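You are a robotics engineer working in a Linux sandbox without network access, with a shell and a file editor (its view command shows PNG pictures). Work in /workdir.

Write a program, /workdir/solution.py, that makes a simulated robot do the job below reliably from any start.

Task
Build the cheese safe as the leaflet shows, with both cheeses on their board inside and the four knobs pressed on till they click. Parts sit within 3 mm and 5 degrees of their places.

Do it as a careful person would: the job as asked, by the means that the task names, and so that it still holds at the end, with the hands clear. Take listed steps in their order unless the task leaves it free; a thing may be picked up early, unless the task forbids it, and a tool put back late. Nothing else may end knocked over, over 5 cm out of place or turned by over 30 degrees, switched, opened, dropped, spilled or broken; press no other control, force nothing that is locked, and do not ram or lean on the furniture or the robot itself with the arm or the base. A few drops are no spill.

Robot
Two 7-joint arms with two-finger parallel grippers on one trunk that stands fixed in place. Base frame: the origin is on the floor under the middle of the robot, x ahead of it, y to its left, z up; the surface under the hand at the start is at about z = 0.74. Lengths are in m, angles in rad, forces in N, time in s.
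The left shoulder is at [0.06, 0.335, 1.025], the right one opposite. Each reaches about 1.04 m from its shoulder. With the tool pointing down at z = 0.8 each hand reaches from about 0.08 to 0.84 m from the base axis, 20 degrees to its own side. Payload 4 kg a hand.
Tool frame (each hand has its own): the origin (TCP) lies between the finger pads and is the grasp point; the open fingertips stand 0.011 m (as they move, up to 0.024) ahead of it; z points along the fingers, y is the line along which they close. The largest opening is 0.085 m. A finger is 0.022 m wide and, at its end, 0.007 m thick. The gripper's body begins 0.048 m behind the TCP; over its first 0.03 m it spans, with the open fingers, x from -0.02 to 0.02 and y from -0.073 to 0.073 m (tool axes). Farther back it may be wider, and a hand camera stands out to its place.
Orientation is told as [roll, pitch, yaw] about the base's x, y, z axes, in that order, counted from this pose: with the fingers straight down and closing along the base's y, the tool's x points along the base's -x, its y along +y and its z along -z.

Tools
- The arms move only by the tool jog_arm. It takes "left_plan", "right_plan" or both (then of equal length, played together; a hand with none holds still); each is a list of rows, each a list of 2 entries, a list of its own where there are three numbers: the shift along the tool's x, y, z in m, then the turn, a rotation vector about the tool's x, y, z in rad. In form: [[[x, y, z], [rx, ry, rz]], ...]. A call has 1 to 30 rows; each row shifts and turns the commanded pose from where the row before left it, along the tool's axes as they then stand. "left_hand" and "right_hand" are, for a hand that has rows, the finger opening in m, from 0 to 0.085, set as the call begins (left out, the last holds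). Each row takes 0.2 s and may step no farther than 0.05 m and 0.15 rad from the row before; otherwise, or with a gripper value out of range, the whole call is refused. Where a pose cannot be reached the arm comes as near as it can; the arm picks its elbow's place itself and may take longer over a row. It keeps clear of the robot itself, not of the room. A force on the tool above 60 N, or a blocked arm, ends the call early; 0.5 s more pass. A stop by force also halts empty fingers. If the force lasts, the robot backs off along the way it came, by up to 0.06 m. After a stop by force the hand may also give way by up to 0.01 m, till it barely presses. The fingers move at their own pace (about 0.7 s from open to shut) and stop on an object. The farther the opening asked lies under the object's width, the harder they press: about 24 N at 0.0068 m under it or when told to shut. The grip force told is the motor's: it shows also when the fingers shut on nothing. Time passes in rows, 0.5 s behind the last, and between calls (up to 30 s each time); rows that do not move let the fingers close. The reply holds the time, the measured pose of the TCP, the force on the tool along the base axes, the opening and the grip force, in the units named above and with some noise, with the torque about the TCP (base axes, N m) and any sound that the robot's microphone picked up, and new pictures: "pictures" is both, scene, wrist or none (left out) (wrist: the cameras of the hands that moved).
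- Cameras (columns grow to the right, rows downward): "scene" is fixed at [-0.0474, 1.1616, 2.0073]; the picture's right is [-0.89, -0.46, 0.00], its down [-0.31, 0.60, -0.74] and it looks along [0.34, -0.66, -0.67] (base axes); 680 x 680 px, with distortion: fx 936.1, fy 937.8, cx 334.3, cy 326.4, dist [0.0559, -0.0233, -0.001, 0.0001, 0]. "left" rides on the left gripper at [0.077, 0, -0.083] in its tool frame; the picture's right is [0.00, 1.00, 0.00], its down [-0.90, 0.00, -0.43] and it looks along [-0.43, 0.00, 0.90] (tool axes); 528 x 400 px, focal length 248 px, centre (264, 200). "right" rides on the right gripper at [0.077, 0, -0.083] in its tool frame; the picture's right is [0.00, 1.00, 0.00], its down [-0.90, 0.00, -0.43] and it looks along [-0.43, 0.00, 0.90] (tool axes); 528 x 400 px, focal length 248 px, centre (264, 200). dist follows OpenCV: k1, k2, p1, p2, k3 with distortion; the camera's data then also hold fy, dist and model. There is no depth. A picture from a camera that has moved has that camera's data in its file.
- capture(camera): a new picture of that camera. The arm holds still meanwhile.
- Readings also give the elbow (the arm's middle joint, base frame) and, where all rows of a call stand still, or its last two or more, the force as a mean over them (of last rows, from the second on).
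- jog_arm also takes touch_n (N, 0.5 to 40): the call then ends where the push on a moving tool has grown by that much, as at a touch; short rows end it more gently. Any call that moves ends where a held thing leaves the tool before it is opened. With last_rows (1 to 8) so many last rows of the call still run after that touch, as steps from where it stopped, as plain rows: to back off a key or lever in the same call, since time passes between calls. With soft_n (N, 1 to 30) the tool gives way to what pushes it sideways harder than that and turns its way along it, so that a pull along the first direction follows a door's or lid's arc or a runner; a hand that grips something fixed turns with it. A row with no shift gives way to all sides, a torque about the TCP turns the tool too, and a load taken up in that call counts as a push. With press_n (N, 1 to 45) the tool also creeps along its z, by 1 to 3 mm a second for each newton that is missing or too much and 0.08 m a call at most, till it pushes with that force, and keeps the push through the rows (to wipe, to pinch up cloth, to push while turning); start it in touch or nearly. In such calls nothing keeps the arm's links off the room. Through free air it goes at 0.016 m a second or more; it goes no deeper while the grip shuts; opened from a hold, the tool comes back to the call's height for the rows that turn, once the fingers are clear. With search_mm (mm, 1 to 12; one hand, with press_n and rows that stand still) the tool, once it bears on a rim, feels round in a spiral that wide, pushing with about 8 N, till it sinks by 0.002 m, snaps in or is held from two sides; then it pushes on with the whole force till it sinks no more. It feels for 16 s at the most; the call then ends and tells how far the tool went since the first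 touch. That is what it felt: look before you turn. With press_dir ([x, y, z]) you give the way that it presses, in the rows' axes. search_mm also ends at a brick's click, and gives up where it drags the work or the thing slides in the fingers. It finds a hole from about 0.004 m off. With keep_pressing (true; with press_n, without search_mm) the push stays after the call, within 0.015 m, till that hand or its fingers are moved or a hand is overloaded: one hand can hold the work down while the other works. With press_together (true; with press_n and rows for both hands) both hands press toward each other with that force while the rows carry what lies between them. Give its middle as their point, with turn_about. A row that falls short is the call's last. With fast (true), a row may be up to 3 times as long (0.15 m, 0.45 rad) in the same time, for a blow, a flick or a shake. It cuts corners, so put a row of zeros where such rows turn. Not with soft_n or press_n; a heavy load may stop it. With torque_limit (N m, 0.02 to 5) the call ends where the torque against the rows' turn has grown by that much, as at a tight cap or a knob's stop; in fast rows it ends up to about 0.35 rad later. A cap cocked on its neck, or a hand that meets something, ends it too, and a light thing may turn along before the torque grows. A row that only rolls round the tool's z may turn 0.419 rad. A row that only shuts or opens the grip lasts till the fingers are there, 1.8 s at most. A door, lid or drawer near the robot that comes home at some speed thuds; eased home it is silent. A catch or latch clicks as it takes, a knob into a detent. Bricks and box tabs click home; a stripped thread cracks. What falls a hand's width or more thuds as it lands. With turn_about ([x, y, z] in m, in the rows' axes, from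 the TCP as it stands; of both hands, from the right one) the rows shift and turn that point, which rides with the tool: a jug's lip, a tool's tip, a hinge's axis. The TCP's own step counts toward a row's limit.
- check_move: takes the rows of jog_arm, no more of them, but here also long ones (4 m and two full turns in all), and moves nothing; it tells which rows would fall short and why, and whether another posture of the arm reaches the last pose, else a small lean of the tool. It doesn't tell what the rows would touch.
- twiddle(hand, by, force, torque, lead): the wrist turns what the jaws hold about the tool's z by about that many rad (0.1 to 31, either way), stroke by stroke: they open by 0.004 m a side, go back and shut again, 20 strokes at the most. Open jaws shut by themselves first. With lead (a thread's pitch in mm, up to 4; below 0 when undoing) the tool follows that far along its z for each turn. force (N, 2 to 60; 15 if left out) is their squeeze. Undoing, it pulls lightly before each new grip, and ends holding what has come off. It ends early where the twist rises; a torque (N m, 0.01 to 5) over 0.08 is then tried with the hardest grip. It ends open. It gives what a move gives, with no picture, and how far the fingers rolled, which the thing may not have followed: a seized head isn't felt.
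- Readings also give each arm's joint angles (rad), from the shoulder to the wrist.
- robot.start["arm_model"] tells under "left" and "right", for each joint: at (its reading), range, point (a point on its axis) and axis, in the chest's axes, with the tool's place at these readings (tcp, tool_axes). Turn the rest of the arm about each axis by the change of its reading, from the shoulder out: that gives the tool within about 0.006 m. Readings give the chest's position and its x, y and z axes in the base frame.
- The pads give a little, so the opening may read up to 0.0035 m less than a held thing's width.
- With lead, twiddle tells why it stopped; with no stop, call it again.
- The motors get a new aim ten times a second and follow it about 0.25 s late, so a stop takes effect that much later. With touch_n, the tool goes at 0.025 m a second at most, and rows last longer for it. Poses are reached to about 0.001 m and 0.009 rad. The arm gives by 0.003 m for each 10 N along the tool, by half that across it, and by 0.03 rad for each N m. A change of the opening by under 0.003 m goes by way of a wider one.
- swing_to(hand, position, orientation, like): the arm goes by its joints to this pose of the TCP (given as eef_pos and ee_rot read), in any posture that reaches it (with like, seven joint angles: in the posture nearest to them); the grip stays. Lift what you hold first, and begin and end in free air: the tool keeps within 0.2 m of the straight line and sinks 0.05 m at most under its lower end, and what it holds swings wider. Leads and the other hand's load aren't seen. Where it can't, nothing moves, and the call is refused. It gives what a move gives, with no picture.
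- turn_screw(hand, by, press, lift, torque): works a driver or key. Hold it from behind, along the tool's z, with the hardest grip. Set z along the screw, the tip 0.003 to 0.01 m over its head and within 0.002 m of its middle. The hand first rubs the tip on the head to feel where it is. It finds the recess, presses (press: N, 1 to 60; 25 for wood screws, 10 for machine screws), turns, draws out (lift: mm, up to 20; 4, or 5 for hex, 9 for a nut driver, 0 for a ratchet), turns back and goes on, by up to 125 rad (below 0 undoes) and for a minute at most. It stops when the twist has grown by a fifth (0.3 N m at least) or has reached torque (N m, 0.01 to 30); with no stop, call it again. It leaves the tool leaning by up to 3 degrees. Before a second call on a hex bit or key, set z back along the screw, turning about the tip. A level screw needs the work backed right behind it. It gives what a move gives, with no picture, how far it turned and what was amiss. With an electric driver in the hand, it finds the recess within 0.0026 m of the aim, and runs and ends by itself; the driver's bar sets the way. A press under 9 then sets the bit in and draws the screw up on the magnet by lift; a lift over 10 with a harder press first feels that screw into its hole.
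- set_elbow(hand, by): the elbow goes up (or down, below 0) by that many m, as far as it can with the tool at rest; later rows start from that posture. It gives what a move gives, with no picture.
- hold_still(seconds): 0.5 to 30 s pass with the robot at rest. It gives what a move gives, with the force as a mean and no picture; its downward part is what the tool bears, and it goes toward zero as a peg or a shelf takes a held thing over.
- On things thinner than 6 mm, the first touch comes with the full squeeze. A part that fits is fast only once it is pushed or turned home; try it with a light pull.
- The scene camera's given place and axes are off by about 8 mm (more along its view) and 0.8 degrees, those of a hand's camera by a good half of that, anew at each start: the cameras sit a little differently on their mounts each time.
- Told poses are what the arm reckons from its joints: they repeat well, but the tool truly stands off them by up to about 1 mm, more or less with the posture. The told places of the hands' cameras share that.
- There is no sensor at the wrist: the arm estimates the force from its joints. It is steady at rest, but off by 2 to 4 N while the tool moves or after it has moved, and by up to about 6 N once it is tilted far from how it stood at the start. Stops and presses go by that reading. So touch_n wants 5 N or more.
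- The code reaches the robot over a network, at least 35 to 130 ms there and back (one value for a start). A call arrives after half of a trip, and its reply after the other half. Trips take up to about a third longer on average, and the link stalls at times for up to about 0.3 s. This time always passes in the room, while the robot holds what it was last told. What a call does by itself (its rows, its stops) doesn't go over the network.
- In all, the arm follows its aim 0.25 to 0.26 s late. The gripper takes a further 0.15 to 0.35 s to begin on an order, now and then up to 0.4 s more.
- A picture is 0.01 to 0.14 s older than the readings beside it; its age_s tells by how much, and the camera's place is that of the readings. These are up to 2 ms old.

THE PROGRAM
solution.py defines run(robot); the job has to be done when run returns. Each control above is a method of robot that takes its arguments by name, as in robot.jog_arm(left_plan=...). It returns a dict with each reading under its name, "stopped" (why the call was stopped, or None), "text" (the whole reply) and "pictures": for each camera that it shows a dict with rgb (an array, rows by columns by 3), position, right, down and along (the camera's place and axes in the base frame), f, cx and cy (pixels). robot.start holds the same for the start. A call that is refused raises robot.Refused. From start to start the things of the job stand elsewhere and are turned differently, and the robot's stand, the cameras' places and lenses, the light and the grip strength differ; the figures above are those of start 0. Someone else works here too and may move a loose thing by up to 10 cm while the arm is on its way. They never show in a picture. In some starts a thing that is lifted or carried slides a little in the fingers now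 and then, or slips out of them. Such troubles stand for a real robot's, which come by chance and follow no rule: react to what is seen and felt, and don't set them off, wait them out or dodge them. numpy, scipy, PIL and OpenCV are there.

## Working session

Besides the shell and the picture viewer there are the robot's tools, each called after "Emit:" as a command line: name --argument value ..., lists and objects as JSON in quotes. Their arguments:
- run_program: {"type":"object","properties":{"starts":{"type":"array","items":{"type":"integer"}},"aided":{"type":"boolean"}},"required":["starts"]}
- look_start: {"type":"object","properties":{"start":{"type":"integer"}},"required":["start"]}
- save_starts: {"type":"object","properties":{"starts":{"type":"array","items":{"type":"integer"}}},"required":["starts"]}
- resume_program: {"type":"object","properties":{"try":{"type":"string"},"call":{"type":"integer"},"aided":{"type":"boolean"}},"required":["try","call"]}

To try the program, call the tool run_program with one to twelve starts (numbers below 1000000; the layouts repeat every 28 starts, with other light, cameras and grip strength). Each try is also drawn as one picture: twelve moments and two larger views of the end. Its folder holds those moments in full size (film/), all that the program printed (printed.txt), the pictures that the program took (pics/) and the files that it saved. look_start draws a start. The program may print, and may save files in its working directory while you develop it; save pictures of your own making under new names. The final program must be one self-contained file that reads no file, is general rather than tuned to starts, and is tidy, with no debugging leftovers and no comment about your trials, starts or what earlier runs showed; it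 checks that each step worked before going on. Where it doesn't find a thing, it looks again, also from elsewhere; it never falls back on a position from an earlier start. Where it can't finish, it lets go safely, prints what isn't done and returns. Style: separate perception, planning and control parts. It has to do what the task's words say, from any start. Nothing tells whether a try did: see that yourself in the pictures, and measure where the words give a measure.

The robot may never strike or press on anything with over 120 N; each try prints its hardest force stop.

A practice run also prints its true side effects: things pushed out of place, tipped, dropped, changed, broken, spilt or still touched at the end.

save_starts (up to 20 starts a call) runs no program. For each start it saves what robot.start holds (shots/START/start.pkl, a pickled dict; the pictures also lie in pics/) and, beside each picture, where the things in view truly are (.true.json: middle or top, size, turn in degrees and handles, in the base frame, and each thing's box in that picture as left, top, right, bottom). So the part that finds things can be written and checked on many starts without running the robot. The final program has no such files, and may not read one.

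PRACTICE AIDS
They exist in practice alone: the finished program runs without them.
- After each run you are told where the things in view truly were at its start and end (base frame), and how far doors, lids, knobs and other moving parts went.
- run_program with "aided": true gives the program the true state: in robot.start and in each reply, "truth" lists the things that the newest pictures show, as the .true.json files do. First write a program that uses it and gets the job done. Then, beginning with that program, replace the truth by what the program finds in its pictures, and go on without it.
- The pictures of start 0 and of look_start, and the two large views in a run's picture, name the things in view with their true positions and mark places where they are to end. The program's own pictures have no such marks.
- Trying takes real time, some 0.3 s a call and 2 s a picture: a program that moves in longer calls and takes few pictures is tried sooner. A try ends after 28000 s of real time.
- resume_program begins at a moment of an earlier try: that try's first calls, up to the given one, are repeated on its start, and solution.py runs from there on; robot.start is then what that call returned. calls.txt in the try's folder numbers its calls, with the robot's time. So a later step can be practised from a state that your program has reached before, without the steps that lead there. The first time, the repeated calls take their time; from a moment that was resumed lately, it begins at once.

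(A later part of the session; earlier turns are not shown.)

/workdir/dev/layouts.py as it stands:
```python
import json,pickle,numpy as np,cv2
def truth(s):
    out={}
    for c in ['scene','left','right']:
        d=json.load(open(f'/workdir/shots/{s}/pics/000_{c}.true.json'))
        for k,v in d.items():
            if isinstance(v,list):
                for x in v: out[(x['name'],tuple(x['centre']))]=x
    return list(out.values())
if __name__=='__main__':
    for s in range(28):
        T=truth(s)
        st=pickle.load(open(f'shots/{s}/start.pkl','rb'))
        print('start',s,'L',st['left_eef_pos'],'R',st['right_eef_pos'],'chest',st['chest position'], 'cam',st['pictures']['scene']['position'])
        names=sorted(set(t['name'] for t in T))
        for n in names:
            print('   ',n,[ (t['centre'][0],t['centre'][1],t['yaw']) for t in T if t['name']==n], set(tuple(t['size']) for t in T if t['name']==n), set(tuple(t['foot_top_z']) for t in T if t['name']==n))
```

```bash
cd /workdir; cat dev/src/40_linkage.py dev/src/45_planner.py dev/src/50_control.py
```

```text
# ======================================================================================
# Planning
# ======================================================================================

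class Linkage:
    """The joints of one arm: where they put the tool, and which angles reach a pose."""

    REACH = 0.726
    WRIST = 0.31
    BENT = np.array([0, 0.6, 0, 1.3, 0, 1.2, 0])
    ELBOW_UP = np.array([1, 1, 0, 1, 1, 1, 1])

    def __init__(self, model, chest):
        self.rest = np.array(model["at"])
        self.low, self.high = np.array(model["range"]).T
        self.points = apply(chest, model["point"])
        self.axes = unit(np.array(model["axis"]) @ chest[:3, :3].T)
        self.tool = chest @ pose(model["tcp"], turn(turn_vector(np.array(model["tool_axes"]).T)))
        self.shoulder = self.points[1]

    def forward(self, angles):
        """The tool's pose and its Jacobian."""
        rotation, shift, axes, points = np.eye(3), np.zeros(3), [], []
        for axis, point, change in zip(self.axes, self.points, angles - self.rest):
            axes.append(rotation @ axis)
            points.append(rotation @ point + shift)
            rotation = rotation @ turn(axis * change)
            shift = points[-1] - rotation @ point
        tool = pose(shift, rotation) @ self.tool
        return tool, np.vstack([np.cross(axes, tool[:3, 3] - points).T, np.transpose(axes)])

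    def solve(self, target, angles, joints=np.ones(7)):
        """The angles nearest to the given ones that reach the target, or None."""
        for _ in range(40):
            tool, jacobian = self.forward(angles)
            error = np.r_[target[:3, 3] - tool[:3, 3], turn_vector(target[:3, :3] @ tool[:3, :3].T)]
            if np.abs(error).max() < 1e-3:
                return angles
            jacobian = jacobian * joints
            step = jacobian.T @ np.linalg.solve(jacobian @ jacobian.T + 1e-5 * np.eye(6), error)
            angles = angles + step * min(1, 0.5 / np.abs(step).max())
        return None

    def allows(self, angles):
        margin = np.array([0.1, 0.1, 0.1, 0.02, 0.1, 0.08, 0.15])
        return angles is not None and np.all((angles > self.low + margin) & (angles < self.high - margin))

    def follows(self, path, angles):
        """Whether the joints stay in their ranges along a path."""
        for target in path:
            angles = self.solve(target, angles)
            if angles is None or np.any((angles < self.low + 0.015) | (angles > self.high - 0.015)):
                return False
        return True

    def posture(self, target):
        """The elbow-up angles that reach the target, or None."""
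        angles = self.BENT.copy()
        angles[0] = (self.bearing(target) - self.bearing(self.forward(angles)[0])) * self.axes[0, 2]
        tool, jacobian = self.forward(angles)
        angles[6] = wrapped(yaw_of(target @ inverse(tool))) * np.sign(jacobian[5, 6])
        angles = self.solve(target, angles, self.ELBOW_UP)
        return wrapped(angles) if angles is not None and self.allows(wrapped(angles)) else None

    def stretch(self, tool):
        """From the shoulder to the wrist."""
        return tool[..., :3, 3] - self.WRIST * tool[..., :3, 2] - self.shoulder

    def bearing(self, tool):
        stretch = self.stretch(tool)
        return np.arctan2(stretch[..., 1], stretch[..., 0])

    def eased(self, tool):
        """The pose, leaned about its TCP as little as it takes to come within reach."""
        for _ in range(60):
            stretch = self.stretch(tool)
            if np.linalg.norm(stretch) <= self.REACH:
                break
            tool = turned(tool, unit(np.cross(tool[:3, 2], stretch)) * DEG, tool[:3, 3])
        return tool


@dataclass(eq=False)
class Grip:
    """Where the point between the pads sits in a thing's frame, and how wide the thing is there."""
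    pads: np.ndarray
    width: float
    opening: float
    cost: float

    @cached_property
    def tool(self):
        return self.pads @ pose((10 * MM - fingertip(self.width)) * Z)


@dataclass(eq=False)
class Handling:
    """How a kind of thing is gripped and how it goes into its seat; the measures are in mm."""
    heights: tuple
    widths: tuple
    spare: float
    depth: float
    forward: float = 0
    steepest: float = 60
    lean: float = 0

    @cached_property
    def grips(self):
        """Grips at headings spread evenly round the thing; the shallow ones and those that hide its foot cost more."""
        grips = []
        for (index, width), pitch, height in itertools.product(enumerate(self.widths), range(-40, 61, 5), self.heights):
            heading = 2 * np.pi * index / len(self.widths)
            pads = hand_pose(turn(heading * Z) @ (self.forward * MM, 0, height * MM), heading, pitch * DEG)
            cost = max(pitch - self.steepest, 0) / 20 + 0.2 * self.heights.index(height)
            grips.append(Grip(pads, width * MM, (width + self.spare) * MM, cost))
        return grips


HANDLING = {
    "board": Handling(heights=(22, 26), widths=(44, 14) * 2, spare=24, depth=5),
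    "cheese": Handling(heights=(13.5, 17), widths=(44.5,) * 24, spare=22, depth=0),
    "post": Handling(heights=(78, 88), widths=(22,) * 4, spare=14, depth=TENON, steepest=15),
    "short panel": Handling(heights=(68, 80), widths=(6, 6), spare=16, depth=90, steepest=5, lean=13 * DEG),
    "long panel": Handling(heights=(68, 80), widths=(6, 6), spare=16, depth=90, forward=24, steepest=5, lean=13 * DEG),
    "roof": Handling(heights=(25, 32), widths=(32,) * 24, spare=24, depth=21),
    "knob": Handling(heights=(14, 18), widths=(23,) * 24, spare=22, depth=12),
}


@dataclass(eq=False)
class Seat:
    """A place for a part: its pose on the carrier (or on the table), and the seats whose parts guide it there."""
    name: str
    carrier: Thing
    offset: np.ndarray
    guides: tuple = ()
    part: Thing = None
    done: bool = False
    clicked: bool = False

    @classmethod
    def of(cls, thing):
        """The place where a thing is now."""
        return cls(thing.name, thing.holder, inverse(thing.holder.pose) @ thing.pose if thing.holder else thing.pose)

    @property
    def drawn(self):
        """The pose for the part, as the leaflet draws it."""
        return self.carrier.pose @ self.offset if self.carrier else self.offset

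    @property
    def goal(self):
        """The pose for the part, after where its guides really stand."""
        goal, guides = self.drawn, [guide for guide in self.guides if guide.part]
        if not guides:
            return goal
        tops = [guide.part.shape.size[2] * Z for guide in guides]
        meant = np.array([apply(guide.drawn, top) @ (1, 1j, 0) for guide, top in zip(guides, tops)])
        found = np.array([apply(guide.part.pose, top) @ (1, 1j, 0) for guide, top in zip(guides, tops)])
        yaw = np.angle(np.vdot(meant - meant.mean(), found - found.mean()))
        shift = found.mean() - meant.mean()
        return shifted(turned(goal, yaw * Z, goal[:3, 3]), (shift.real, shift.imag, 0))

    @property
    def filled(self):
        """Whether its part is where it belongs."""
        if self.part is None:
            return False
        error = inverse(self.goal) @ self.part.pose
        turn_error = abs(yaw_of(error)) if self.part.shape.symmetry else 0
        centre = self.part.shape.centre
        return np.linalg.norm(apply(error, centre) - centre) < 2.5 * MM and max(tilt_of(error), turn_error) < 4 * DEG

    @property
    def hover(self):
        """How far above its goal the part is clear of all that it has to pass."""
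        return (HANDLING[self.name].depth + (29 if "panel" in self.name else 15)) * MM


def leaflet_steps(base):
    """The seats of each step on the leaflet; within a step, the farthest comes first."""
    def seat(name, x, y, z, yaw=0.0, guides=()):
        return Seat(name, base, upright(x * MM, y * MM, z * MM, yaw), tuple(guides))

    def panel(name, index):
        ends = posts[index - 1], posts[index]
        return seat(name, *(CORNERS[index - 1] + CORNERS[index]) / 2, BASE_TOP, (index + 1) * np.pi / 2, ends)

    eaves = BASE_TOP - TENON + POST_TOP
    board = [seat("board", 0, 0, BASE_TOP)]
    cheeses = [seat("cheese", x, 0, BASE_TOP + 8, guides=board) for x in (-34, 34)]
    posts = [seat("post", *at, BASE_TOP - TENON, index * np.pi / 2) for index, at in enumerate(CORNERS)]
    knobs = [seat("knob", *at, eaves + PLATE, guides=[post]) for at, post in zip(CORNERS, posts)]
    steps = [board, cheeses, posts, [panel("short panel", 0), panel("short panel", 2)],
             [panel("long panel", 1), panel("long panel", 3)], [seat("roof", 0, 0, eaves, guides=posts)], knobs]
    return [sorted(step, key=lambda seat: -seat.drawn[0, 3]) for step in steps]


def likenesses(shape):
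    """The turns about its axis that leave a thing as it was."""
    return [upright(yaw=yaw) for yaw in np.linspace(0, 2 * np.pi, shape.symmetry or 24, endpoint=False)]


@dataclass
class Transfer:
    """Which arm takes which thing by which grip, and how the thing is turned in its goal."""
    cost: float
    arm: "Arm"
    thing: Thing
    grip: Grip
    likeness: np.ndarray
    skew: float = 0.0


class Load(NamedTuple):
    """A thing in the hand, its pose in the tool frame and its width between the pads."""
    thing: Thing
    hold: np.ndarray
    width: float


class Planner:
    """Chooses grips and paths among the things on the bench."""

    DRAW = 25 * MM

    def __init__(self, bench):
        self.bench = bench

    def room(self, tools, opening, points, load=None):
        """The least distance that the hand, and the load in it, keep from the points and from the table."""
        bodies = [(hand_boxes(opening), np.eye(4))] + ([(load.thing.shape.boxes, load.hold)] if load else [])
        room = 0.05
        for tool, (boxes, frame) in itertools.product(tools, bodies):
            room = box_distance(boxes, apply(inverse(tool @ frame), points), max(room, MM))
            if room < 0:
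                break
        return room

    def strain(self, linkage, tools, rise, lean=0.0):
        """How awkward each of some poses is, coming straight down by rise; endless where it is out of reach."""
        tools = np.asarray(tools)
        stretch = linkage.stretch(tools)
        over = np.maximum(np.linalg.norm(stretch, axis=-1), np.linalg.norm(stretch + rise * Z, axis=-1)) - linkage.REACH
        wrist = wrapped(np.arctan2(tools[..., 1, 0], tools[..., 0, 0]) - linkage.bearing(tools))
        tilt = np.arccos(np.clip(-tools[..., 2, 2], -1, 1))
        cost = tilt ** 2 + 0.01 * wrist ** 2 + 3 * np.maximum(over + 0.015, 0) + 15 * np.maximum(over, 0)
        return np.where((over <= lean * linkage.WRIST) & (tilt < 65 * DEG), cost, np.inf)

    def crowding(self, linkage, tool, opening, rise, close, others):
        """A cost for how near the hand comes to things on its way down to a pose; endless where it can't go."""
        if linkage.posture(linkage.eased(tool)) is None or linkage.posture(linkage.eased(shifted(tool, rise * Z))) is None:
            return np.inf
        tools = [linkage.eased(shifted(tool, height * Z)) for height in (0, 0.012, 0.025, 0.05, 0.08, 0.12, 0.17)]
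        corners = np.vstack([box_corners(box) for box in hand_boxes(opening)])
        if apply(tools[0], corners)[:, 2].min() < self.bench.height + MM or self.room(tools[:3], opening, close) < MM:
            return np.inf
        room = self.room(tools, opening, others)
        return np.inf if room < 2 * MM else max(12 * MM - room, 0) ** 2 * 4e3

    def transfer(self, arms, things, seat, hover=None):
        """The easiest way to bring one of the things, which are alike, to the seat; None if there is none."""
        goal, hover = seat.goal, seat.hover if hover is None else hover
        handling, turns = HANDLING[seat.name], likenesses(things[0].shape)
        grips = np.array([grip.tool for grip in handling.grips])
        options = []
        for arm in arms:
            setting = self.strain(arm.linkage, (goal @ turns)[:, None] @ grips, hover)
            for thing in things:
                taking = self.strain(arm.linkage, thing.pose @ grips, self.DRAW, handling.lean)
                costs = setting + taking + [grip.cost for grip in handling.grips]
                options += [Transfer(costs[row, column], arm, thing, handling.grips[column], turns[row])
                            for row, column in np.argwhere(np.isfinite(costs))]
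        skins, known, best = {thing: thing.skin for thing in self.bench.things}, {}, None

        def crowding(option, place, rise, holder):
            tool = place @ option.grip.tool
            key = option.arm, option.thing, tuple(tool[:3].round(3).ravel() + 0)
            if key not in known:
                close = np.vstack([apply(place, option.thing.shape.skin), *([skins[holder]] if holder else [])])
                others = np.vstack([skin for thing, skin in skins.items() if thing not in (option.thing, holder)])
                known[key] = self.crowding(option.arm.linkage, tool, option.grip.opening, rise, close, others)
            return known[key]

        for option in sorted(options, key=lambda option: option.cost):
            if best and option.cost >= best.cost:
                break
            option.cost += crowding(option, option.thing.pose, self.DRAW, option.thing.holder)
            if np.isfinite(option.cost):
                option.cost += crowding(option, goal @ option.likeness, hover, seat.carrier)
            if option.cost < (best.cost if best else np.inf):
                best = option
        return best

    def route(self, linkage, angles, start, end, opening, load=None):
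        """A path that rises and crosses over all things on the way, and one that comes down to the end; or None."""
        things = self.bench.besides(load and load.thing)
        points = np.vstack([thing.skin for thing in things])
        lowest = max(start[2, 3], end[2, 3])
        if not load and gap(start, end)[0] > 0.1:
            lowest = max(lowest, *[thing.skin[:, 2].max() + 0.05 for thing in things if thing.shape is not LEAFLET])
        least = yaw_of(end @ inverse(start))
        for spin, height in itertools.product((least, least - np.copysign(2 * np.pi, least)), lowest + np.arange(14) * 0.02):
            first, last = (shifted(tool, (height - tool[2, 3]) * Z) for tool in (start, end))
            unspun = turned(last, -spin * Z, last[:3, 3])
            count = int(max(gap(first, last)[0] / 0.03, (abs(spin) + gap(first, unspun)[1]) / 0.13)) + 1
            across = [between(first, unspun, share) for share in np.linspace(0, 1, count + 1)]
            across = [linkage.eased(turned(tool, spin * Z * index / count, tool[:3, 3])) for index, tool in enumerate(across)]
            ends = self.room([start, end], opening, points, load)
            if self.room(across, opening, points, load) < min(0.02, ends - MM):
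                continue
            up, down = ([linkage.eased(tool) for tool in stepped(leg, 0.04, 0.13)] for leg in ([start, first], [last, end]))
            if linkage.follows(up + across[1:] + down, angles):
                return up + across[1:], down
        return None

    def lookouts(self, arms, point):
        """Poses from which a hand camera shows the table round a point from several sides, each with its arm."""
        points = np.vstack([thing.skin for thing in self.bench.things])
        for heading in np.array([0, 100, -100]) * DEG:
            tool = hand_pose((*point[:2], self.bench.height + 0.25), heading) @ pose(-0.06 * X)
            arm = min(arms, key=lambda arm: np.linalg.norm(arm.linkage.stretch(tool)))
            tool = arm.linkage.eased(tool)
            if arm.linkage.posture(tool) is not None and self.room([tool], 0.085, points) > 0.03:
                yield arm, tool

    def shifts(self, carrier, longest):
        """The shifts by which a thing can slide over the table without meeting another, the shortest first."""
        points = np.vstack([thing.skin for thing in self.bench.besides(*self.bench.family(carrier))])

        def leeway(shift):
            place = shifted(carrier.pose, shift)
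            corners = apply(place, box_corners(carrier.shape.boxes[0]))
            return min(box_distance(carrier.shape.boxes, apply(inverse(place), points)), *map(self.bench.margin, corners))

        least = min(12 * MM, leeway(0 * X) - MM)
        directions = [turn(angle * DEG * Z) @ X for angle in range(0, 360, 15)]
        for length in np.linspace(0, longest, round(longest / 0.01) + 1)[1:]:
            directions = [direction for direction in directions if leeway(length * direction) > least]
            yield from (length * direction for direction in directions)

    def base_shift(self, arms, base, seats):
        """How to slide the base so that the arms can fill all the seats; no shift where they can as it stands."""
        tools = [(seat.drawn @ likenesses(self.bench.named(seat.name)[0].shape))[:, None]
                 @ np.array([grip.tool for grip in HANDLING[seat.name].grips]) for seat in seats]

        def hardest(shift):
            return max(min(self.strain(arm.linkage, pose(shift) @ poses, seat.hover).min() for arm in arms)
                       for seat, poses in zip(seats, tools))

        if hardest(0 * X) < 0.45:
            return 0 * X
        nearer = [shift for shift in self.shifts(base, 0.16) if shift[0] < 0]
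        return min([0 * X, *nearer], key=lambda shift: min(hardest(shift), 9) + 2 * np.linalg.norm(shift))

    def way_clearing(self, arms, things, seat, racks):
        """A rack and a small shift of it after which one of the things can be brought to the seat; or None."""
        best, cost = None, np.inf
        for rack in racks:
            if min(np.linalg.norm(thing.centre - rack.centre) for thing in things) > 0.3:
                continue
            for shift in [shift for shift in self.shifts(rack, 0.044) if np.linalg.norm(shift) > 0.04]:
                self.bench.move(rack, pose(shift))
                transfer = self.transfer(arms, things, seat)
                self.bench.move(rack, pose(-shift))
                if transfer and transfer.cost < cost:
                    best, cost = (rack, shift), transfer.cost
        return best


# ======================================================================================
# Control
# ======================================================================================

class Arm:
    """One arm: its readings, its camera, and the motions that it makes."""

    DOWN = np.diag([-1.0, 1, -1])

    def __init__(self, robot, side):
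        start = robot.start
        self.robot, self.side, self.outward = robot, side, 1 if side == "left" else -1
        self.linkage = Linkage(start["arm_model"][side], pose(start["chest position"], np.array(start["chest axes"]).T))
        self.camera, self.sounds = Camera(), []
        self.read(start)
        self.aim = self.tool

    def read(self, reply):
        own = {name.split("_", 1)[1]: value for name, value in reply.items() if name.startswith(self.side + "_")}
        self.tool = pose(own["eef_pos"], Rotation.from_euler("xyz", own["ee_rot"]).as_matrix() @ self.DOWN)
        self.angles, self.force = np.array(own["joint angles"]), np.array(own["force"])
        self.opening, self.squeeze = own["width"], own["finger_force"]
        self.stopped = reply.get("stopped")
        self.sounds += re.findall(r"\w+", str(reply.get("heard", "")))
        picture = (reply.get("pictures") or {}).get(self.side)
        self.view = picture and View(picture, self.camera, self.tool, self.opening)

    def call(self, name, **arguments):
        try:
            self.read(getattr(self.robot, name)(**arguments))
        except self.robot.Refused as refusal:
            raise Mishap(f"the {self.side} arm refused a move: {refusal}") from refusal

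    def swing(self, target):
        """Goes by the joints to a pose in free air, elbow up."""
        self.call("swing_to", hand=self.side, position=target[:3, 3].tolist(), like=self.linkage.posture(target).tolist(),
                  orientation=Rotation.from_matrix(target[:3, :3] @ self.DOWN).as_euler("xyz").tolist())
        self.aim = self.tool if self.stopped else target

    def follow(self, *path, opening=None, pace=0.045, rest=1, look=False, **options):
        """Moves the tool along a path and rests for some rows; tells whether it came to the end."""
        poses = stepped([self.aim, *path], pace, 0.14)
        poses += [(poses or [self.aim])[-1]] * rest
        if opening is not None:
            options[self.side + "_hand"] = float(np.clip(opening, 0, 0.085))
        while poses:
            part, poses = poses[:30], poses[30:]
            steps = [inverse(a) @ b for a, b in zip([self.aim, *part], part)]
            options[self.side + "_plan"] = [[step[:3, 3].tolist(), turn_vector(step[:3, :3]).tolist()] for step in steps]
            self.call("jog_arm", **options, **({"pictures": "wrist"} if look and not poses else {}))
            self.aim = part[-1]
            if self.stopped or np.any(np.greater(gap(self.tool, self.aim), (6 * MM, 0.04))):
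                self.aim = self.tool
                return False
        return True

    def look(self):
        self.follow(look=True)
        return self.view

    def lift(self, height, **options):
        """Goes straight up, or down, leaning only where the reach calls for it."""
        path = stepped([self.aim, shifted(self.aim, height * Z)], 0.02, 1)
        return self.follow(*map(self.linkage.eased, path), **options)

    def holds(self, width):
        """Whether the fingers press on something of about that width."""
        return self.squeeze > 1 and abs(self.opening - width) < min(width / 2, 5 * MM)

    def corrected(self, target):
        """The aim that brings the tool to the target, if the arm stands off its aim as it does now."""
        return target @ inverse(self.tool) @ self.aim

    def grip_gently(self, width):
        """Closes the fingers on a soft thing in small steps, till they just hold it."""
        for under in np.arange(1.5, 4.5, 0.3) * MM:
            self.follow(opening=width - under, rest=4)
            if self.squeeze > 2.5:
                return

    def press(self, force, **options):
        """Pushes straight down with that force."""
        self.follow(press_n=force, press_dir=(-Z @ self.aim[:3, :3]).tolist(), rest=10, **options)
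        self.aim = self.tool
```

```bash
cd /workdir; cat dev/src/60_job.py
```

```text
# ======================================================================================
# The job
# ======================================================================================

class Worker:
    """Both arms at the bench: getting about, and finding things."""

    SURVEYS = ((((0.62, 0.06, 1.12), 0, 25), ((0.66, 0.02, 1.04), -90, 10),
                ((0.62, -0.04, 1.02), 90, 10), ((0.56, -0.12, 1.02), -140, 0)),
               (((0.56, 0.22, 1.06), -20, 15), ((0.68, -0.1, 1.04), 10, 20),
                ((0.5, 0.05, 1.04), 140, 0), ((0.46, -0.05, 1.04), -60, 5)))

    def __init__(self, robot):
        self.arms = [Arm(robot, "left"), Arm(robot, "right")]
        self.bench = Bench()
        self.planner = Planner(self.bench)
        self.load = None

    def rise(self, arm):
        """Takes a hand up into free air."""
        height = self.bench.height + 0.25 - arm.aim[2, 3]
        if height > 5 * MM:
            arm.lift(height, rest=0)

    def park(self, arm):
        place = hand_pose((0.36, arm.outward * 0.56, 1.08), arm.outward * 0.6)
        if gap(arm.tool, place)[0] > 0.02:
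            self.rise(arm)
            arm.swing(place)

    def use(self, arm):
        """Makes room for one arm by parking the other."""
        self.arm = arm
        self.park(next(other for other in self.arms if other is not arm))

    def carry(self):
        """Brings the model of the held thing along with the hand, if it is still there."""
        if self.load:
            thing, hold, width = self.load
            thing.pose = self.arm.tool @ hold
            if not self.arm.holds(width):
                self.load = None
                raise Mishap(f"the {thing.name} fell out of the fingers", thing)

    def travel(self, end, opening=None):
        """Goes over all things to a pose, feeling its way down, and looks from there."""
        arm = self.arm
        route = self.planner.route(arm.linkage, arm.angles, arm.aim, end, round(opening or arm.opening, 3), self.load)
        if not self.load and (route is None or abs(arm.angles[2]) > 0.35):
            self.rise(arm)
            above = shifted(end, max(self.bench.height + 0.25 - end[2, 3], 0) * Z)
            arm.swing(arm.linkage.eased(above))
            route = [], [arm.linkage.eased(tool) for tool in stepped([above, end], 0.04, 1)]
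        if route is None:
            raise Mishap("there is no way to carry it there")
        across, down = route
        arrived = arm.follow(*across, opening=opening) and arm.follow(*down, touch_n=12, look=True)
        self.carry()
        if not arrived:
            raise Mishap(f"the {arm.side} arm was stopped on its way")

    def overview(self, survey):
        """Pictures of the whole table, from both hands."""
        views = []
        for arm, middle in zip(self.arms, (0.15, -0.3)):
            self.use(arm)
            self.rise(arm)
            for (x, y, z), heading, pitch in survey:
                arm.swing(hand_pose((x, middle + arm.outward * y, z), arm.outward * heading * DEG, pitch * DEG))
                views.append(arm.look())
        return views

    def survey(self, study):
        """Has a method of the bench study the whole table, from more sides if it misses something."""
        views = []
        for survey in self.SURVEYS:
            views += self.overview(survey)
            missing = study(views)
            if not missing:
                return
        raise Mishap("not found: " + ", ".join(missing))

    def see(self, thing):
        """Updates a thing, and what it stands in, from the last view, in which it has to be about where it was."""
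        if thing.holder:
            self.see(thing.holder)
        found = self.bench.track(thing, [self.arm.view])
        if found.bad:
            raise Mishap(f"the {thing.name} isn't where it was", thing)
        return found

    def search(self, thing):
        """Looks for a thing that has been moved or dropped: from here, from round about, and then everywhere."""
        self.rise(self.arm)
        views = []
        for arm, lookout in self.planner.lookouts(self.arms, thing.centre):
            self.use(arm)
            self.travel(lookout, 0.085)
            views.append(arm.view)
        if not self.bench.refind(thing, views):
            raise Mishap(f"the {thing.name} is lost", "lost")


class Handler(Worker):
    """Takes things up and puts them into seats."""

    def reach(self, plan):
        """Brings the open fingers round a thing."""
        arm, thing, grip = plan.arm, plan.thing, plan.grip

        def grasp(rise=0.0):
            return arm.linkage.eased(shifted(thing.pose @ grip.tool, rise * Z))

        above = thing.skin[:, 2].max() - (thing.pose @ grip.pads)[2, 3] + 35 * MM
        self.use(arm)
        self.travel(grasp(above), grip.opening)
        for rise, leeway in ((above, 12 * MM), (0, 4 * MM)):
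            planned = grasp()
            self.see(thing)
            if gap(planned, grasp())[0] > leeway:
                raise Mishap(f"the {thing.name} has been moved")
            if rise:
                arm.follow(grasp(above - 20 * MM), rest=0)
                if not arm.follow(grasp(), touch_n=10, look=True):
                    raise Mishap(f"the hand met something at the {thing.name}")
        if gap(arm.tool, grasp())[0] > 1.5 * MM:
            arm.follow(arm.corrected(grasp()))

    def take(self, plan):
        """Grips a thing and draws it out of its place."""
        arm, thing, grip = plan.arm, plan.thing, plan.grip
        self.reach(plan)
        if thing.name == "cheese":
            arm.grip_gently(grip.width)
        else:
            arm.follow(opening=0, rest=6)
        if not arm.holds(grip.width):
            arm.follow(opening=grip.opening, rest=4)
            raise Mishap(f"the fingers missed the {thing.name}", thing)
        drawn = arm.linkage.eased(thing.pose @ grip.tool) @ inverse(grip.tool)
        arm.follow(arm.linkage.eased(shifted(arm.aim, Planner.DRAW * drawn[:3, 2] * np.sign(drawn[2, 2]))), pace=0.008, rest=2)
        if not arm.holds(grip.width):
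            arm.lift(0.03, rest=0)
            raise Mishap(f"the {thing.name} slipped out", thing)
        thing.holder, self.load = None, Load(thing, inverse(grip.tool), grip.width)

    def above(self, plan, seat, rise):
        """The tool's pose for the held thing that far above its goal, skewed as planned about the end that is in view."""
        tool = shifted(seat.goal @ plan.likeness @ inverse(self.load.hold), rise * Z)
        return turned(tool, plan.skew * Z, apply(tool, 0.05 * X))

    def see_seat(self, seat):
        if seat.carrier:
            self.see(seat.carrier)
        for guide in seat.guides:
            self.bench.track_guide(guide.part, guide.drawn, self.arm.view)

    def see_load(self, plan):
        arm, thing = plan.arm, plan.thing
        self.carry()
        if self.bench.track_held(thing, arm.view, arm.tool @ inverse(plan.grip.tool) @ plan.grip.pads).bad:
            raise Mishap(f"the {thing.name} isn't to be made out in the hand")
        self.load = self.load._replace(hold=inverse(arm.tool) @ thing.pose)

    def aim_at(self, plan, seat):
        """Measures the held thing and its seat in one view; gives the tool's pose just above the seat's mouth."""
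        self.see_load(plan)
        if seat.name != "roof":
            self.see_seat(seat)
        return self.above(plan, seat, (HANDLING[seat.name].depth + 3) * MM)

    def line_up(self, plan, seat):
        """Carries the held thing to just above the mouth of its seat."""
        arm = plan.arm
        self.travel(self.above(plan, seat, seat.hover))
        target = self.aim_at(plan, seat)
        arm.follow(shifted(target, max(arm.aim[2, 3] - target[2, 3], 0) * Z), target, pace=0.01, look=True)
        target = self.aim_at(plan, seat)
        skin = plan.thing.shape.skin
        foot = apply(self.load.hold, skin[skin[:, 2] < 5 * MM])
        for _ in range(3):
            astray = np.linalg.norm((apply(arm.tool, foot) - apply(target, foot))[:, :2], axis=1).max()
            if astray < 0.8 * MM and gap(arm.tool, target)[1] < 0.012:
                break
            arm.follow(between(arm.aim, arm.corrected(target), 0.7))

    def still_up(self, seat):
        """How far the held thing is above its goal."""
        self.carry()
        return self.load.thing.pose[2, 3] - seat.goal[2, 3]

    def push(self, seat, force):
        """Lowers the held thing till it bears; tells how far it then is above its goal."""
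        self.arm.follow(shifted(self.arm.aim, -(self.still_up(seat) + 6 * MM) * Z), touch_n=force, rest=2)
        return self.still_up(seat)

    def enter_grooves(self, plan):
        """Lowers a panel a little way, and checks that no corner has caught on a post and turned it in the fingers."""
        hold = self.load.hold
        free = self.arm.follow(shifted(self.arm.aim, -12 * MM * Z), touch_n=7, look=True)
        self.see_load(plan)
        if not free or gap(hold, self.load.hold)[1] > 0.03:
            raise Mishap(f"the {plan.thing.name} caught on a post")

    def lower(self, plan, seat):
        """Lowers the held thing into its seat; tells whether it was felt to go all the way."""
        arm, mouth = self.arm, max(HANDLING[seat.name].depth / 2, 3) * MM
        if seat.name == "cheese":
            arm.follow(shifted(arm.aim, -self.still_up(seat) * Z), touch_n=6)
            return self.still_up(seat) < 3 * MM
        if seat.guides and "panel" in seat.name:
            self.enter_grooves(plan)
        heard = len(arm.sounds)
        if self.push(seat, 7) > mouth and seat.name != "knob":
            arm.press(12, search_mm=4)
        if "snap" not in arm.sounds[heard:] and (seat.name == "knob" or self.still_up(seat) > 3 * MM):
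            self.push(seat, 10)
        if self.still_up(seat) > mouth:
            raise Mishap(f"the {seat.name} doesn't go in")
        return self.still_up(seat) < 3 * MM or "snap" in arm.sounds[heard:]

    def insert(self, plan, seat):
        """Brings the held thing into a seat and lets go of it; tells whether it was felt to go all the way."""
        for plan.skew in (0, 0.008, -0.008):
            try:
                self.line_up(plan, seat)
                home = self.lower(plan, seat)
                break
            except Mishap as mishap:
                if not self.load:
                    raise
                print(f"{mishap}; trying again")
                self.arm.lift(max(seat.hover - self.still_up(seat), 5 * MM), pace=0.01)
                self.carry()
                if mishap.stray:
                    self.arm.lift(0.06, look=True)
                    self.carry()
                    self.bench.refind(mishap.stray, [self.arm.view])
        else:
            raise Mishap(f"the {seat.name} can't be put in")
        plan.thing.pose, plan.thing.holder, seat.part = seat.goal, seat.carrier, plan.thing
        self.let_go(plan)
        return home

    def let_go(self, plan):
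        """Opens the fingers, draws them off the thing and looks at it."""
        arm, thing = plan.arm, plan.thing
        arm.follow(opening=plan.grip.opening, rest=5)
        self.load = None
        arm.lift(thing.skin[:, 2].max() - arm.tool[2, 3] + 58 * MM, look=True)

    def put_back(self, plan, origin):
        """Returns the held thing to where it came from, or at least sets it down without a fall."""
        try:
            self.insert(Transfer(0, plan.arm, plan.thing, plan.grip, np.eye(4)), origin)
        except Mishap:
            if not self.load:
                raise
            self.arm.lift(self.bench.height - plan.thing.skin[:, 2].min(), touch_n=6)
            self.carry()
            self.let_go(plan)
            raise Mishap(f"the {plan.thing.name} had to be set down", plan.thing) from None

    def slide(self, carrier, shift):
        """Slides the base or a rack over the table by a part that sits in it."""
        back = inverse(carrier.pose)
        plans = [self.planner.transfer(self.arms, [part], Seat(part.name, carrier, back @ shifted(part.pose, shift)), 0)
                 for part in self.bench.family(carrier)[1:] if part.name not in ("cheese", "knob")]
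        plan = min(filter(None, plans), key=lambda plan: plan.cost, default=None)
        if plan is None:
            raise Mishap(f"the {carrier.name} can't be shifted")
        self.reach(plan)
        plan.arm.follow(opening=0, rest=6)
        goal, rest = carrier.pose[:3, 3] + shift, shift
        for _ in range(3):
            plan.arm.follow(shifted(plan.arm.aim, rest), pace=0.005, look=True)
            self.bench.move(carrier, pose(rest))
            self.see(carrier)
            rest = (goal - carrier.pose[:3, 3]) @ unit(shift) * unit(shift)
            if rest @ unit(shift) < 2 * MM:
                break
        plan.arm.follow(shifted(plan.arm.aim, -3 * MM * unit(shift)))
        self.let_go(plan)
        self.see(plan.thing)


class Builder(Handler):
    """Takes the leaflet's steps one by one, looking before and after each."""

    TRIES = 6

    def __init__(self, robot):
        super().__init__(robot)
        self.seats = []
        self.shifted_racks = []

    def make_way(self, seat, parts):
        """Slides the base nearer where the arms can't reach all seats, or a rack aside where it bars the way to a part."""
        shift = self.planner.base_shift(self.arms, seat.carrier, [other for other in self.seats if not other.done])
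        if shift.any() and self.seats[0].done:
            return self.slide(seat.carrier, shift)
        racks = [rack for rack in self.bench.named("post rack", "panel rack") if rack not in self.shifted_racks]
        clearing = self.planner.way_clearing(self.arms, parts, seat, racks)
        if clearing is None:
            raise Mishap(f"no {seat.name} can be brought to its place")
        self.shifted_racks.append(clearing[0])
        self.slide(*clearing)

    def choose(self, seat):
        """Plans how to fill a seat: with the part that is in it already, or with any loose one."""
        used = [other.part for other in self.seats]
        parts = [seat.part] if seat.part else [thing for thing in self.bench.named(seat.name) if thing not in used]
        while not (plan := self.planner.transfer(self.arms, parts, seat)):
            self.make_way(seat, parts)
        return plan

    def clicked(self, seat, sounds):
        """Whether a knob is fast, by what was heard meanwhile; a pop that isn't its own puts the other knobs in doubt."""
        fast = seat.clicked
        for sound in sounds:
            if sound == "pop" and not fast:
                for other in self.seats:
                    other.done &= other.name != "knob"
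            fast = {"snap": True, "pop": False}.get(sound, fast)
        return fast

    def fill(self, seat):
        """Puts a part into a seat and checks how it sits."""
        plan = self.choose(seat)
        if seat.name == "roof" and not seat.part:
            self.use(plan.arm)
            self.travel(shifted(seat.goal @ plan.likeness @ plan.grip.tool, 24 * MM * Z), plan.grip.opening)
            self.see_seat(seat)
        origin = Seat.of(plan.thing)
        plan.arm.sounds.clear()
        self.take(plan)
        seat.part = None
        try:
            home = self.insert(plan, seat)
        except Mishap:
            if self.load:
                self.put_back(plan, origin)
            raise
        found = self.see(seat.part)
        if not (home and found.good and found.support > (0.5 if seat.name == "cheese" else 0.65) and seat.filled):
            print(f"looking closer at the {seat.name}")
            self.search(seat.part)
            if not seat.filled:
                raise Mishap(f"the {seat.name} sits off its place", "lost")
        if seat.name == "knob":
            seat.clicked = self.clicked(seat, plan.arm.sounds)
            if not seat.clicked:
                raise Mishap("the knob didn't click")
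        seat.done = True

    def work_on(self, seat):
        """Tries to fill a seat, and after each mishap first finds out how things stand."""
        stray = None
        for attempt in range(self.TRIES):
            try:
                if stray:
                    self.search(stray)
                elif attempt in (2, 4):
                    self.survey(self.bench.review)
                if seat is self.seats[1]:
                    self.bring_nearer(seat.carrier)
                return self.fill(seat)
            except Mishap as mishap:
                print(f"{mishap}; trying again")
                stray = mishap.stray
                if stray == "lost":
                    raise
        raise Mishap(f"giving up on a {seat.name}")

    def bring_nearer(self, base):
        shift = self.planner.base_shift(self.arms, base, [seat for seat in self.seats if not seat.done])
        if shift.any():
            self.slide(base, shift)

    def build(self):
        self.survey(self.bench.discover)
        self.seats = sum(leaflet_steps(self.bench.named("base")[0]), [])
        for _ in range(2 * len(self.seats)):
            seat = next((seat for seat in self.seats if not seat.done), None)
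            if seat:
                self.work_on(seat)


def run(robot):
    builder = Builder(robot)
    try:
        builder.build()
    except Mishap as mishap:
        print(mishap)
    for arm in builder.arms:
        builder.park(arm)
    left = [seat.name for seat in builder.seats if not seat.done] if builder.seats else list(HANDLING)
    print("not in place: " + ", ".join(left) if left else "the cheese safe is built")
```

```bash
cd /workdir; cat dev/trace.py dev/lib.py dev/ins.sh dev/p1.py; ls runs | tail -30; ls runs/017_start64
```

```text
# ---- dev only: logging and replay ----
import pickle as _pickle, os as _os, time as _time, traceback as _traceback
_NOTES = []; _FITS = []; _STATE = {'n': 0}
class _Trace:
    def __init__(s, robot, replay=None, upto=0):
        s._r = robot; s.Refused = robot.Refused; s.log = []; s.pre = []
        s.start = robot.start
        if replay:
            import sys; sys.path.insert(0, '/workdir/dev')
            from util import load_log
            old = load_log(replay); s.start = old[0][2]; s.pre = [e for e in old[1:] if e[3] <= upto]
        s.n = 0; s.log.append(('start', {}, s._slim(s.start), 0))
    def _slim(s, o):
        if not isinstance(o, dict): return o
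        o = dict(o)
        if o.get('pictures'):
            o['pictures'] = {k: {**{a: b for a, b in p.items() if a != 'rgb'}, 'png': cv2.imencode('.png', p['rgb'])[1]} for k, p in o['pictures'].items()}
        return o
    def __getattr__(s, name):
        def call(**kw):
            s.n += 1; _STATE['n'] = s.n
            if s.pre:
                e = s.pre.pop(0); assert e[0] == name, (e[0], name, s.n); o = e[2]
                if isinstance(o, str): s.log.append((name, kw, o, s.n)); raise s.Refused(o)
            else:
                try: o = getattr(s._r, name)(**kw)
                except s.Refused as error:
                    s.log.append((name, kw, str(error), s.n)); _NOTES.append(f'{s.n} REFUSED {error}'); raise
            s.log.append((name, kw, s._slim(o), s.n))
            side = kw.get('hand') or ('left' if 'left_plan' in kw else 'right')
            extra = {k: v for k, v in kw.items() if not k.endswith('_plan') and k not in ('hand', 'position', 'orientation', 'like', 'press_dir')}
            known = ('time', 'left_', 'right_', 'chest ', 'picture', 'left joints', 'right joints', 'stopped')
            text = [l for l in o['text'].split('\n') if l and not l.startswith(known)]
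            _NOTES.append(f"{s.n} {name[:3]} {side[0]} t{o['time']:.0f} r{len(kw.get(side + '_plan', ()))} p{o[side + '_eef_pos']} F{o[side + '_force']} w{o[side + '_width']} g{o[side + '_finger_force']} q3 {o[side + '_joint angles'][2]:.2f} "
                          + ' '.join(f'{k[-5:]}={v:.4g}' if not isinstance(v, str) else v for k, v in extra.items()) + f" {(o['stopped'] or '').replace('the force on the tool changed by as much as was asked', 'TOUCH').split('; the commanded')[0]} {text or ''}")
            if o.get('truth') and o[side + '_finger_force'] > 1 and _STATE.get('held'):
                T = pose(o[side + '_eef_pos'], Rotation.from_euler('xyz', o[side + '_ee_rot']).as_matrix() @ np.diag([-1., 1, -1]))
                th = _STATE['held']; c = apply(T @ inverse(th.grip.tool), th.thing.shape.centre)
                tr = o['truth']; tr = tr['things'] if isinstance(tr, dict) else tr
                m = [t for t in tr if th.thing.name.split()[-1] in t['name'].split()[-1:]]
                if m:
                    t = min(m, key=lambda t: np.linalg.norm(t['centre'] - c))
                    _NOTES.append(f"     TRUE {(T[:3, :3].T @ (t['centre'] - c) * 1e3).round()} tilt {t['tilt']}")
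            return o
        return call
_fit = fit
def fit(things, views, others, frame, slack):
    f = _fit(things, views, others, frame, slack)
    if _STATE['n'] >= 19 and len(views) < 4:
        pack = lambda ts: [(t.name, t.pose.copy()) for t in ts]
        _FITS.append(dict(n=_STATE['n'], things=pack(things), others=pack(others), frame=frame.copy(), slack=slack, change=f.change, support=f.support, mount=views[0].camera.mount))
        local = inverse(frame) @ f.change @ frame
        _NOTES.append(f"     fit {things[0].name}+{len(things) - 1} {f.support:.2f}/{f.samples} d{(local[:3, 3] * 1e3).round(1)} r{(turn_vector(local[:3, :3]) * 1e3).round()}")
    return f
_print = print
def print(*a):
    _NOTES.append("MISHAP " + " ".join(map(str, a))); _print(_STATE["n"], *a)
_take = Handler.take
def _t(s, plan):
    _STATE['held'] = plan
    _NOTES.append(f"PLAN {plan.thing.name} {plan.arm.side} pitch {np.arcsin(plan.grip.pads[2, 0]) / DEG:.0f} cost {plan.cost:.2f}h{plan.grip.pads[2, 3] * 1e3:.0f}"); return _take(s, plan)
Handler.take = _t
_lower = Handler.lower
def _l(s, plan, seat):
    r = _lower(s, plan, seat); s.carry(); _NOTES.append(f"INSERT {seat.name} off {((s.load.thing.pose[:3, 3] - seat.goal[:3, 3]) / MM).round(1)}"); return r
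Handler.lower = _l
_run = run
def run(robot):
    t = _Trace(robot, *_RESUME); t0 = _time.time(); c0 = _time.process_time()
    try: _run(t)
    except Exception: print(_traceback.format_exc())
    finally:
        _pickle.dump(t.log, open('log.pkl', 'wb')); _pickle.dump(_FITS, open('fits.pkl', 'wb'))
        open('notes.txt', 'w').write('\n'.join(_NOTES) + '\n')
        print('calls', t.n, 'real %.0f cpu %.0f' % (_time.time() - t0, _time.process_time() - c0))
import glob,time
from util import *
from layouts import truth
exec(compile(''.join(open(f).read() for f in sorted(glob.glob('/workdir/dev/src/*.py'))),'/tmp/src.py','exec'))
open('/tmp/src.py','w').write(''.join(open(f).read() for f in sorted(glob.glob('/workdir/dev/src/*.py'))))
RUNS=['010_start35','010_start47','010_start52']+[f'011_start{n}' for n in (29,33,39,43,45,48,51,54)]
def tool_of(o,side): return pose(o[side+'_eef_pos'],Rotation.from_euler('xyz',o[side+'_ee_rot']).as_matrix()@np.diag([-1.,1,-1]))
def views_of(S,cams=None):
    cams=cams or {'left':Camera(),'right':Camera()}
    return [View(s['pic'],cams[s['side']],tool_of(s['out'],s['side']),s['out'][s['side']+'_width']) for s in S],cams
def draw(view,things,others=(),scale=2,crop=None,gamma=0.7):
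    im=cv2.resize((255*(view.rgb/255)**gamma).astype(np.uint8),None,fx=scale,fy=scale,interpolation=cv2.INTER_CUBIC)
    e=Edges(view,things,others,3)
    if len(e.points):
        _,tr=e.nearest(np.zeros(len(e.points)),0.8);uv=view.project(e.points)
        for u,t in zip(uv,tr): cv2.circle(im,tuple(np.round(((u+.5)*scale-.5)*16).astype(int).tolist()),12,(0,255,255) if t>.4 else (255,0,255),-1,cv2.LINE_AA,4)
        if crop:
            c=np.clip(((uv.min(0)+uv.max(0))/2).astype(int),crop,view.size-crop);im=im[(c[1]-crop)*scale:(c[1]+crop)*scale,(c[0]-crop)*scale:(c[0]+crop)*scale]
    return im
SHAPES={'base':BASE,'post':POST,'short panel':PANELS[100],'long panel':PANELS[148],'board':BOARD,'cheese':CHEESE,'roof':ROOF,'knob':KNOB,'post rack':POST_RACK,'panel rack':PANEL_RACK,'leaflet':LEAFLET}
_C={}
def run_data(run):
    if run not in _C: _C[run]=({s['n']:s for s in pics(run)},pickle.load(open(rundir(run)+'/fits.pkl','rb')))
    return _C[run]
def unpack(L): return [Thing(n,SHAPES[n],p.copy()) for n,p in L]
def view_at(run,n):
    P,F=run_data(run);s=P[n];cam=Camera();cam.balance=np.ones(3,np.float32)
    c=[f for f in F if f['n'] in P and P[f['n']]['side']==s['side']]
    if c: cam.mount=min(c,key=lambda f:abs(f['n']-n))['mount']
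    return View(s['pic'],cam,tool_of(s['out'],s['side']),s['out'][s['side']+'_width'])
def fits_at(run,n): return [f for f in run_data(run)[1] if f['n']==n]
def overlay(run,n,scale=2,at=None,half=(132,100),dots=True,gamma=.7,only=None):
    v=view_at(run,n);im=cv2.resize((255*(v.rgb/255)**gamma).astype(np.uint8),None,fx=scale,fy=scale,interpolation=cv2.INTER_CUBIC)
    for i,f in enumerate(fits_at(run,n) if dots else []):
        if only is not None and i not in only: continue
        e=Edges(v,[t.moved(f['change']) for t in unpack(f['things'])],unpack(f['others']),3)
        if not len(e.points): continue
        _,tr=e.nearest(np.zeros(len(e.points)),0.8)
        for u,t in zip(v.project(e.points),tr): cv2.circle(im,tuple(np.round(((u+.5)*scale-.5)*16).astype(int).tolist()),14,(0,255,255) if t>.4 else (255,0,255),-1,cv2.LINE_AA,4)
    if at is not None:
        c=np.clip(np.array(at,int),half,v.size-half);im=im[(c[1]-half[1])*scale:(c[1]+half[1])*scale,(c[0]-half[0])*scale:(c[0]+half[0])*scale]
    return im
#!/bin/bash
# compact summary of insertions in runs
for d in "$@"; do echo "== $d"; python3 - "$d" <<'P'
import sys,re
out=[]
for l in open(f'/workdir/runs/{sys.argv[1]}/notes.txt'):
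    l=l.rstrip()
    if l.startswith('PLAN'): w=l.split();out.append('\n'+w[1][:2]+' '+w[-5][0]+w[-3]+':')
    elif l.startswith('INSERT'):
        t=' '+re.sub(r'\s+',' ',l[l.index('['):])
        if out[-1]!=t: out.append(t)
    elif l.startswith('MISHAP'): out.append(' !'+l[7:70])
    else:
        m=re.search(r'F\[.*, (.*?)\] w',l)
        if 'ch_mm' in l: out.append(' S')
        if 'heard' in l: out.append(' <'+re.search(r"heard: ([^']*)",l).group(1)+'>'+l.split()[0])
print(''.join(out).replace('\n',' | '))
P
done
# offline: plan the whole job on the true layouts
from lib import *
import sys,os
NAMES={'cheese safe base':'base','corner post':'post','short gauze panel':'short panel','long gauze panel':'long panel','cheese board':'board','small goat cheese':'cheese','cheese safe roof':'roof','wooden knob':'knob'}
SH={'base':BASE,'post':POST,'short panel':PANELS[100],'long panel':PANELS[148],'board':BOARD,'cheese':CHEESE,'roof':ROOF,'knob':KNOB}
def bench_of(s):
    B=Bench();B.outline=np.array([[.35,-.9],[1.15,-.9],[1.15,.7],[.35,.7]],np.float32)
    for t in truth(s):
        n=NAMES[t['name']];B.things.append(Thing(n,SH[n],upright(*t['centre'][:2],t['foot_top_z'][0],t['yaw']*DEG)))
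    P=B.named('post');c=np.mean([p.centre for p in P],0);d=max((p.centre-c for p in P),key=np.linalg.norm)
    r=Thing('post rack',POST_RACK,upright(*c[:2],.74,np.arctan2(d[1],d[0])));B.things.append(r)
    for p in P:p.holder=r
    P=B.named('short panel','long panel');c=np.mean([p.centre for p in P],0)
    r=Thing('panel rack',PANEL_RACK,upright(*c[:2],.74,yaw_of(P[0].pose)));B.things.append(r)
    for p in P:p.holder=r
    for r in RUNS:
        if int(r.split('start')[1])%28==s:
            T,B.outline=pickle.load(open(f'/tmp/bench_{r}.pkl','rb'))
            B.things=[t for t in B.things if t.name!='knob']+[Thing(n,{'knob':KNOB,'leaflet':LEAFLET}[n],p) for n,p in T if n in('knob','leaflet')]
    return B
class A:
    def __init__(s,st,side):
        s.side=side;s.linkage=Linkage(st['arm_model'][side],pose(st['chest position'],np.array(st['chest axes']).T))
def pitch(g): return np.degrees(np.arcsin(g.pads[2,0]))
if __name__=='__main__':
  for s in map(int,sys.argv[1:]):
    st=pickle.load(open(f'/workdir/shots/{s}/start.pkl','rb'));arms=[A(st,'left'),A(st,'right')];B=bench_of(s);P=Planner(B);base=B.named('base')[0];out=[];t0=time.time()
    seats=sum(leaflet_steps(base),[])
    for seat in seats:
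            if seat is seats[1]:
                sh=P.base_shift(arms,base,seats[1:]);B.move(base,pose(sh));out.append(str((sh[:2]*1e3).round()) if sh.any() else '')
            free=[t for t in B.named(seat.name) if t not in B.family(base)]
            if not free: continue
            T=P.transfer(arms,free,seat)
            if T is None:
                w=P.way_clearing(arms,free,seat,B.named('panel rack','post rack'))
                if w: B.move(w[0],pose(w[1]));out.append(f'[{w[0].name} {(w[1]*1e3).round()}]');T=P.transfer(arms,free,seat)
            if T is None:
                out.append(seat.name[:2]+':NONE');th=free[0]
            else:
                th=T.thing;L=T.arm.linkage;a=L.eased(shifted(th.pose@T.grip.tool,P.DRAW*Z));b=shifted(seat.goal@T.likeness@T.grip.tool,seat.hover*Z)
                r=P.route(L,L.posture(a),a,b,T.grip.width,Load(th,inverse(T.grip.tool),0))
                out.append(f'{seat.name[0]}{T.arm.side[0]}{pitch(T.grip):.0f}'+('s' if T.grip.pads[2,3]>HANDLING[seat.name].heights[0]*MM+1e-4 else '')+(f'({T.cost:.1f})' if T.cost>.8 else '')+('' if r else '!R'))
            th.pose=seat.goal;th.holder=base;seat.part=th
    print(s,' '.join(out),f'{time.time()-t0:.0f}s',flush=True)
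010_start47
010_start52
011_start29
011_start33
011_start39
011_start43
011_start45
011_start48
011_start51
011_start54
012_start0
012_start29
012_start33
012_start39
013_start0
013_start33
013_start39
014_start0
014_start33
014_start39
015_start0
016_start57
016_start75
016_start80
017_start57
017_start64
017_start71
017_start74
017_start75
017_start80
calls.txt
film
film.png
fits.pkl
log.pkl
notes.txt
pics
printed.txt
solution.py
```

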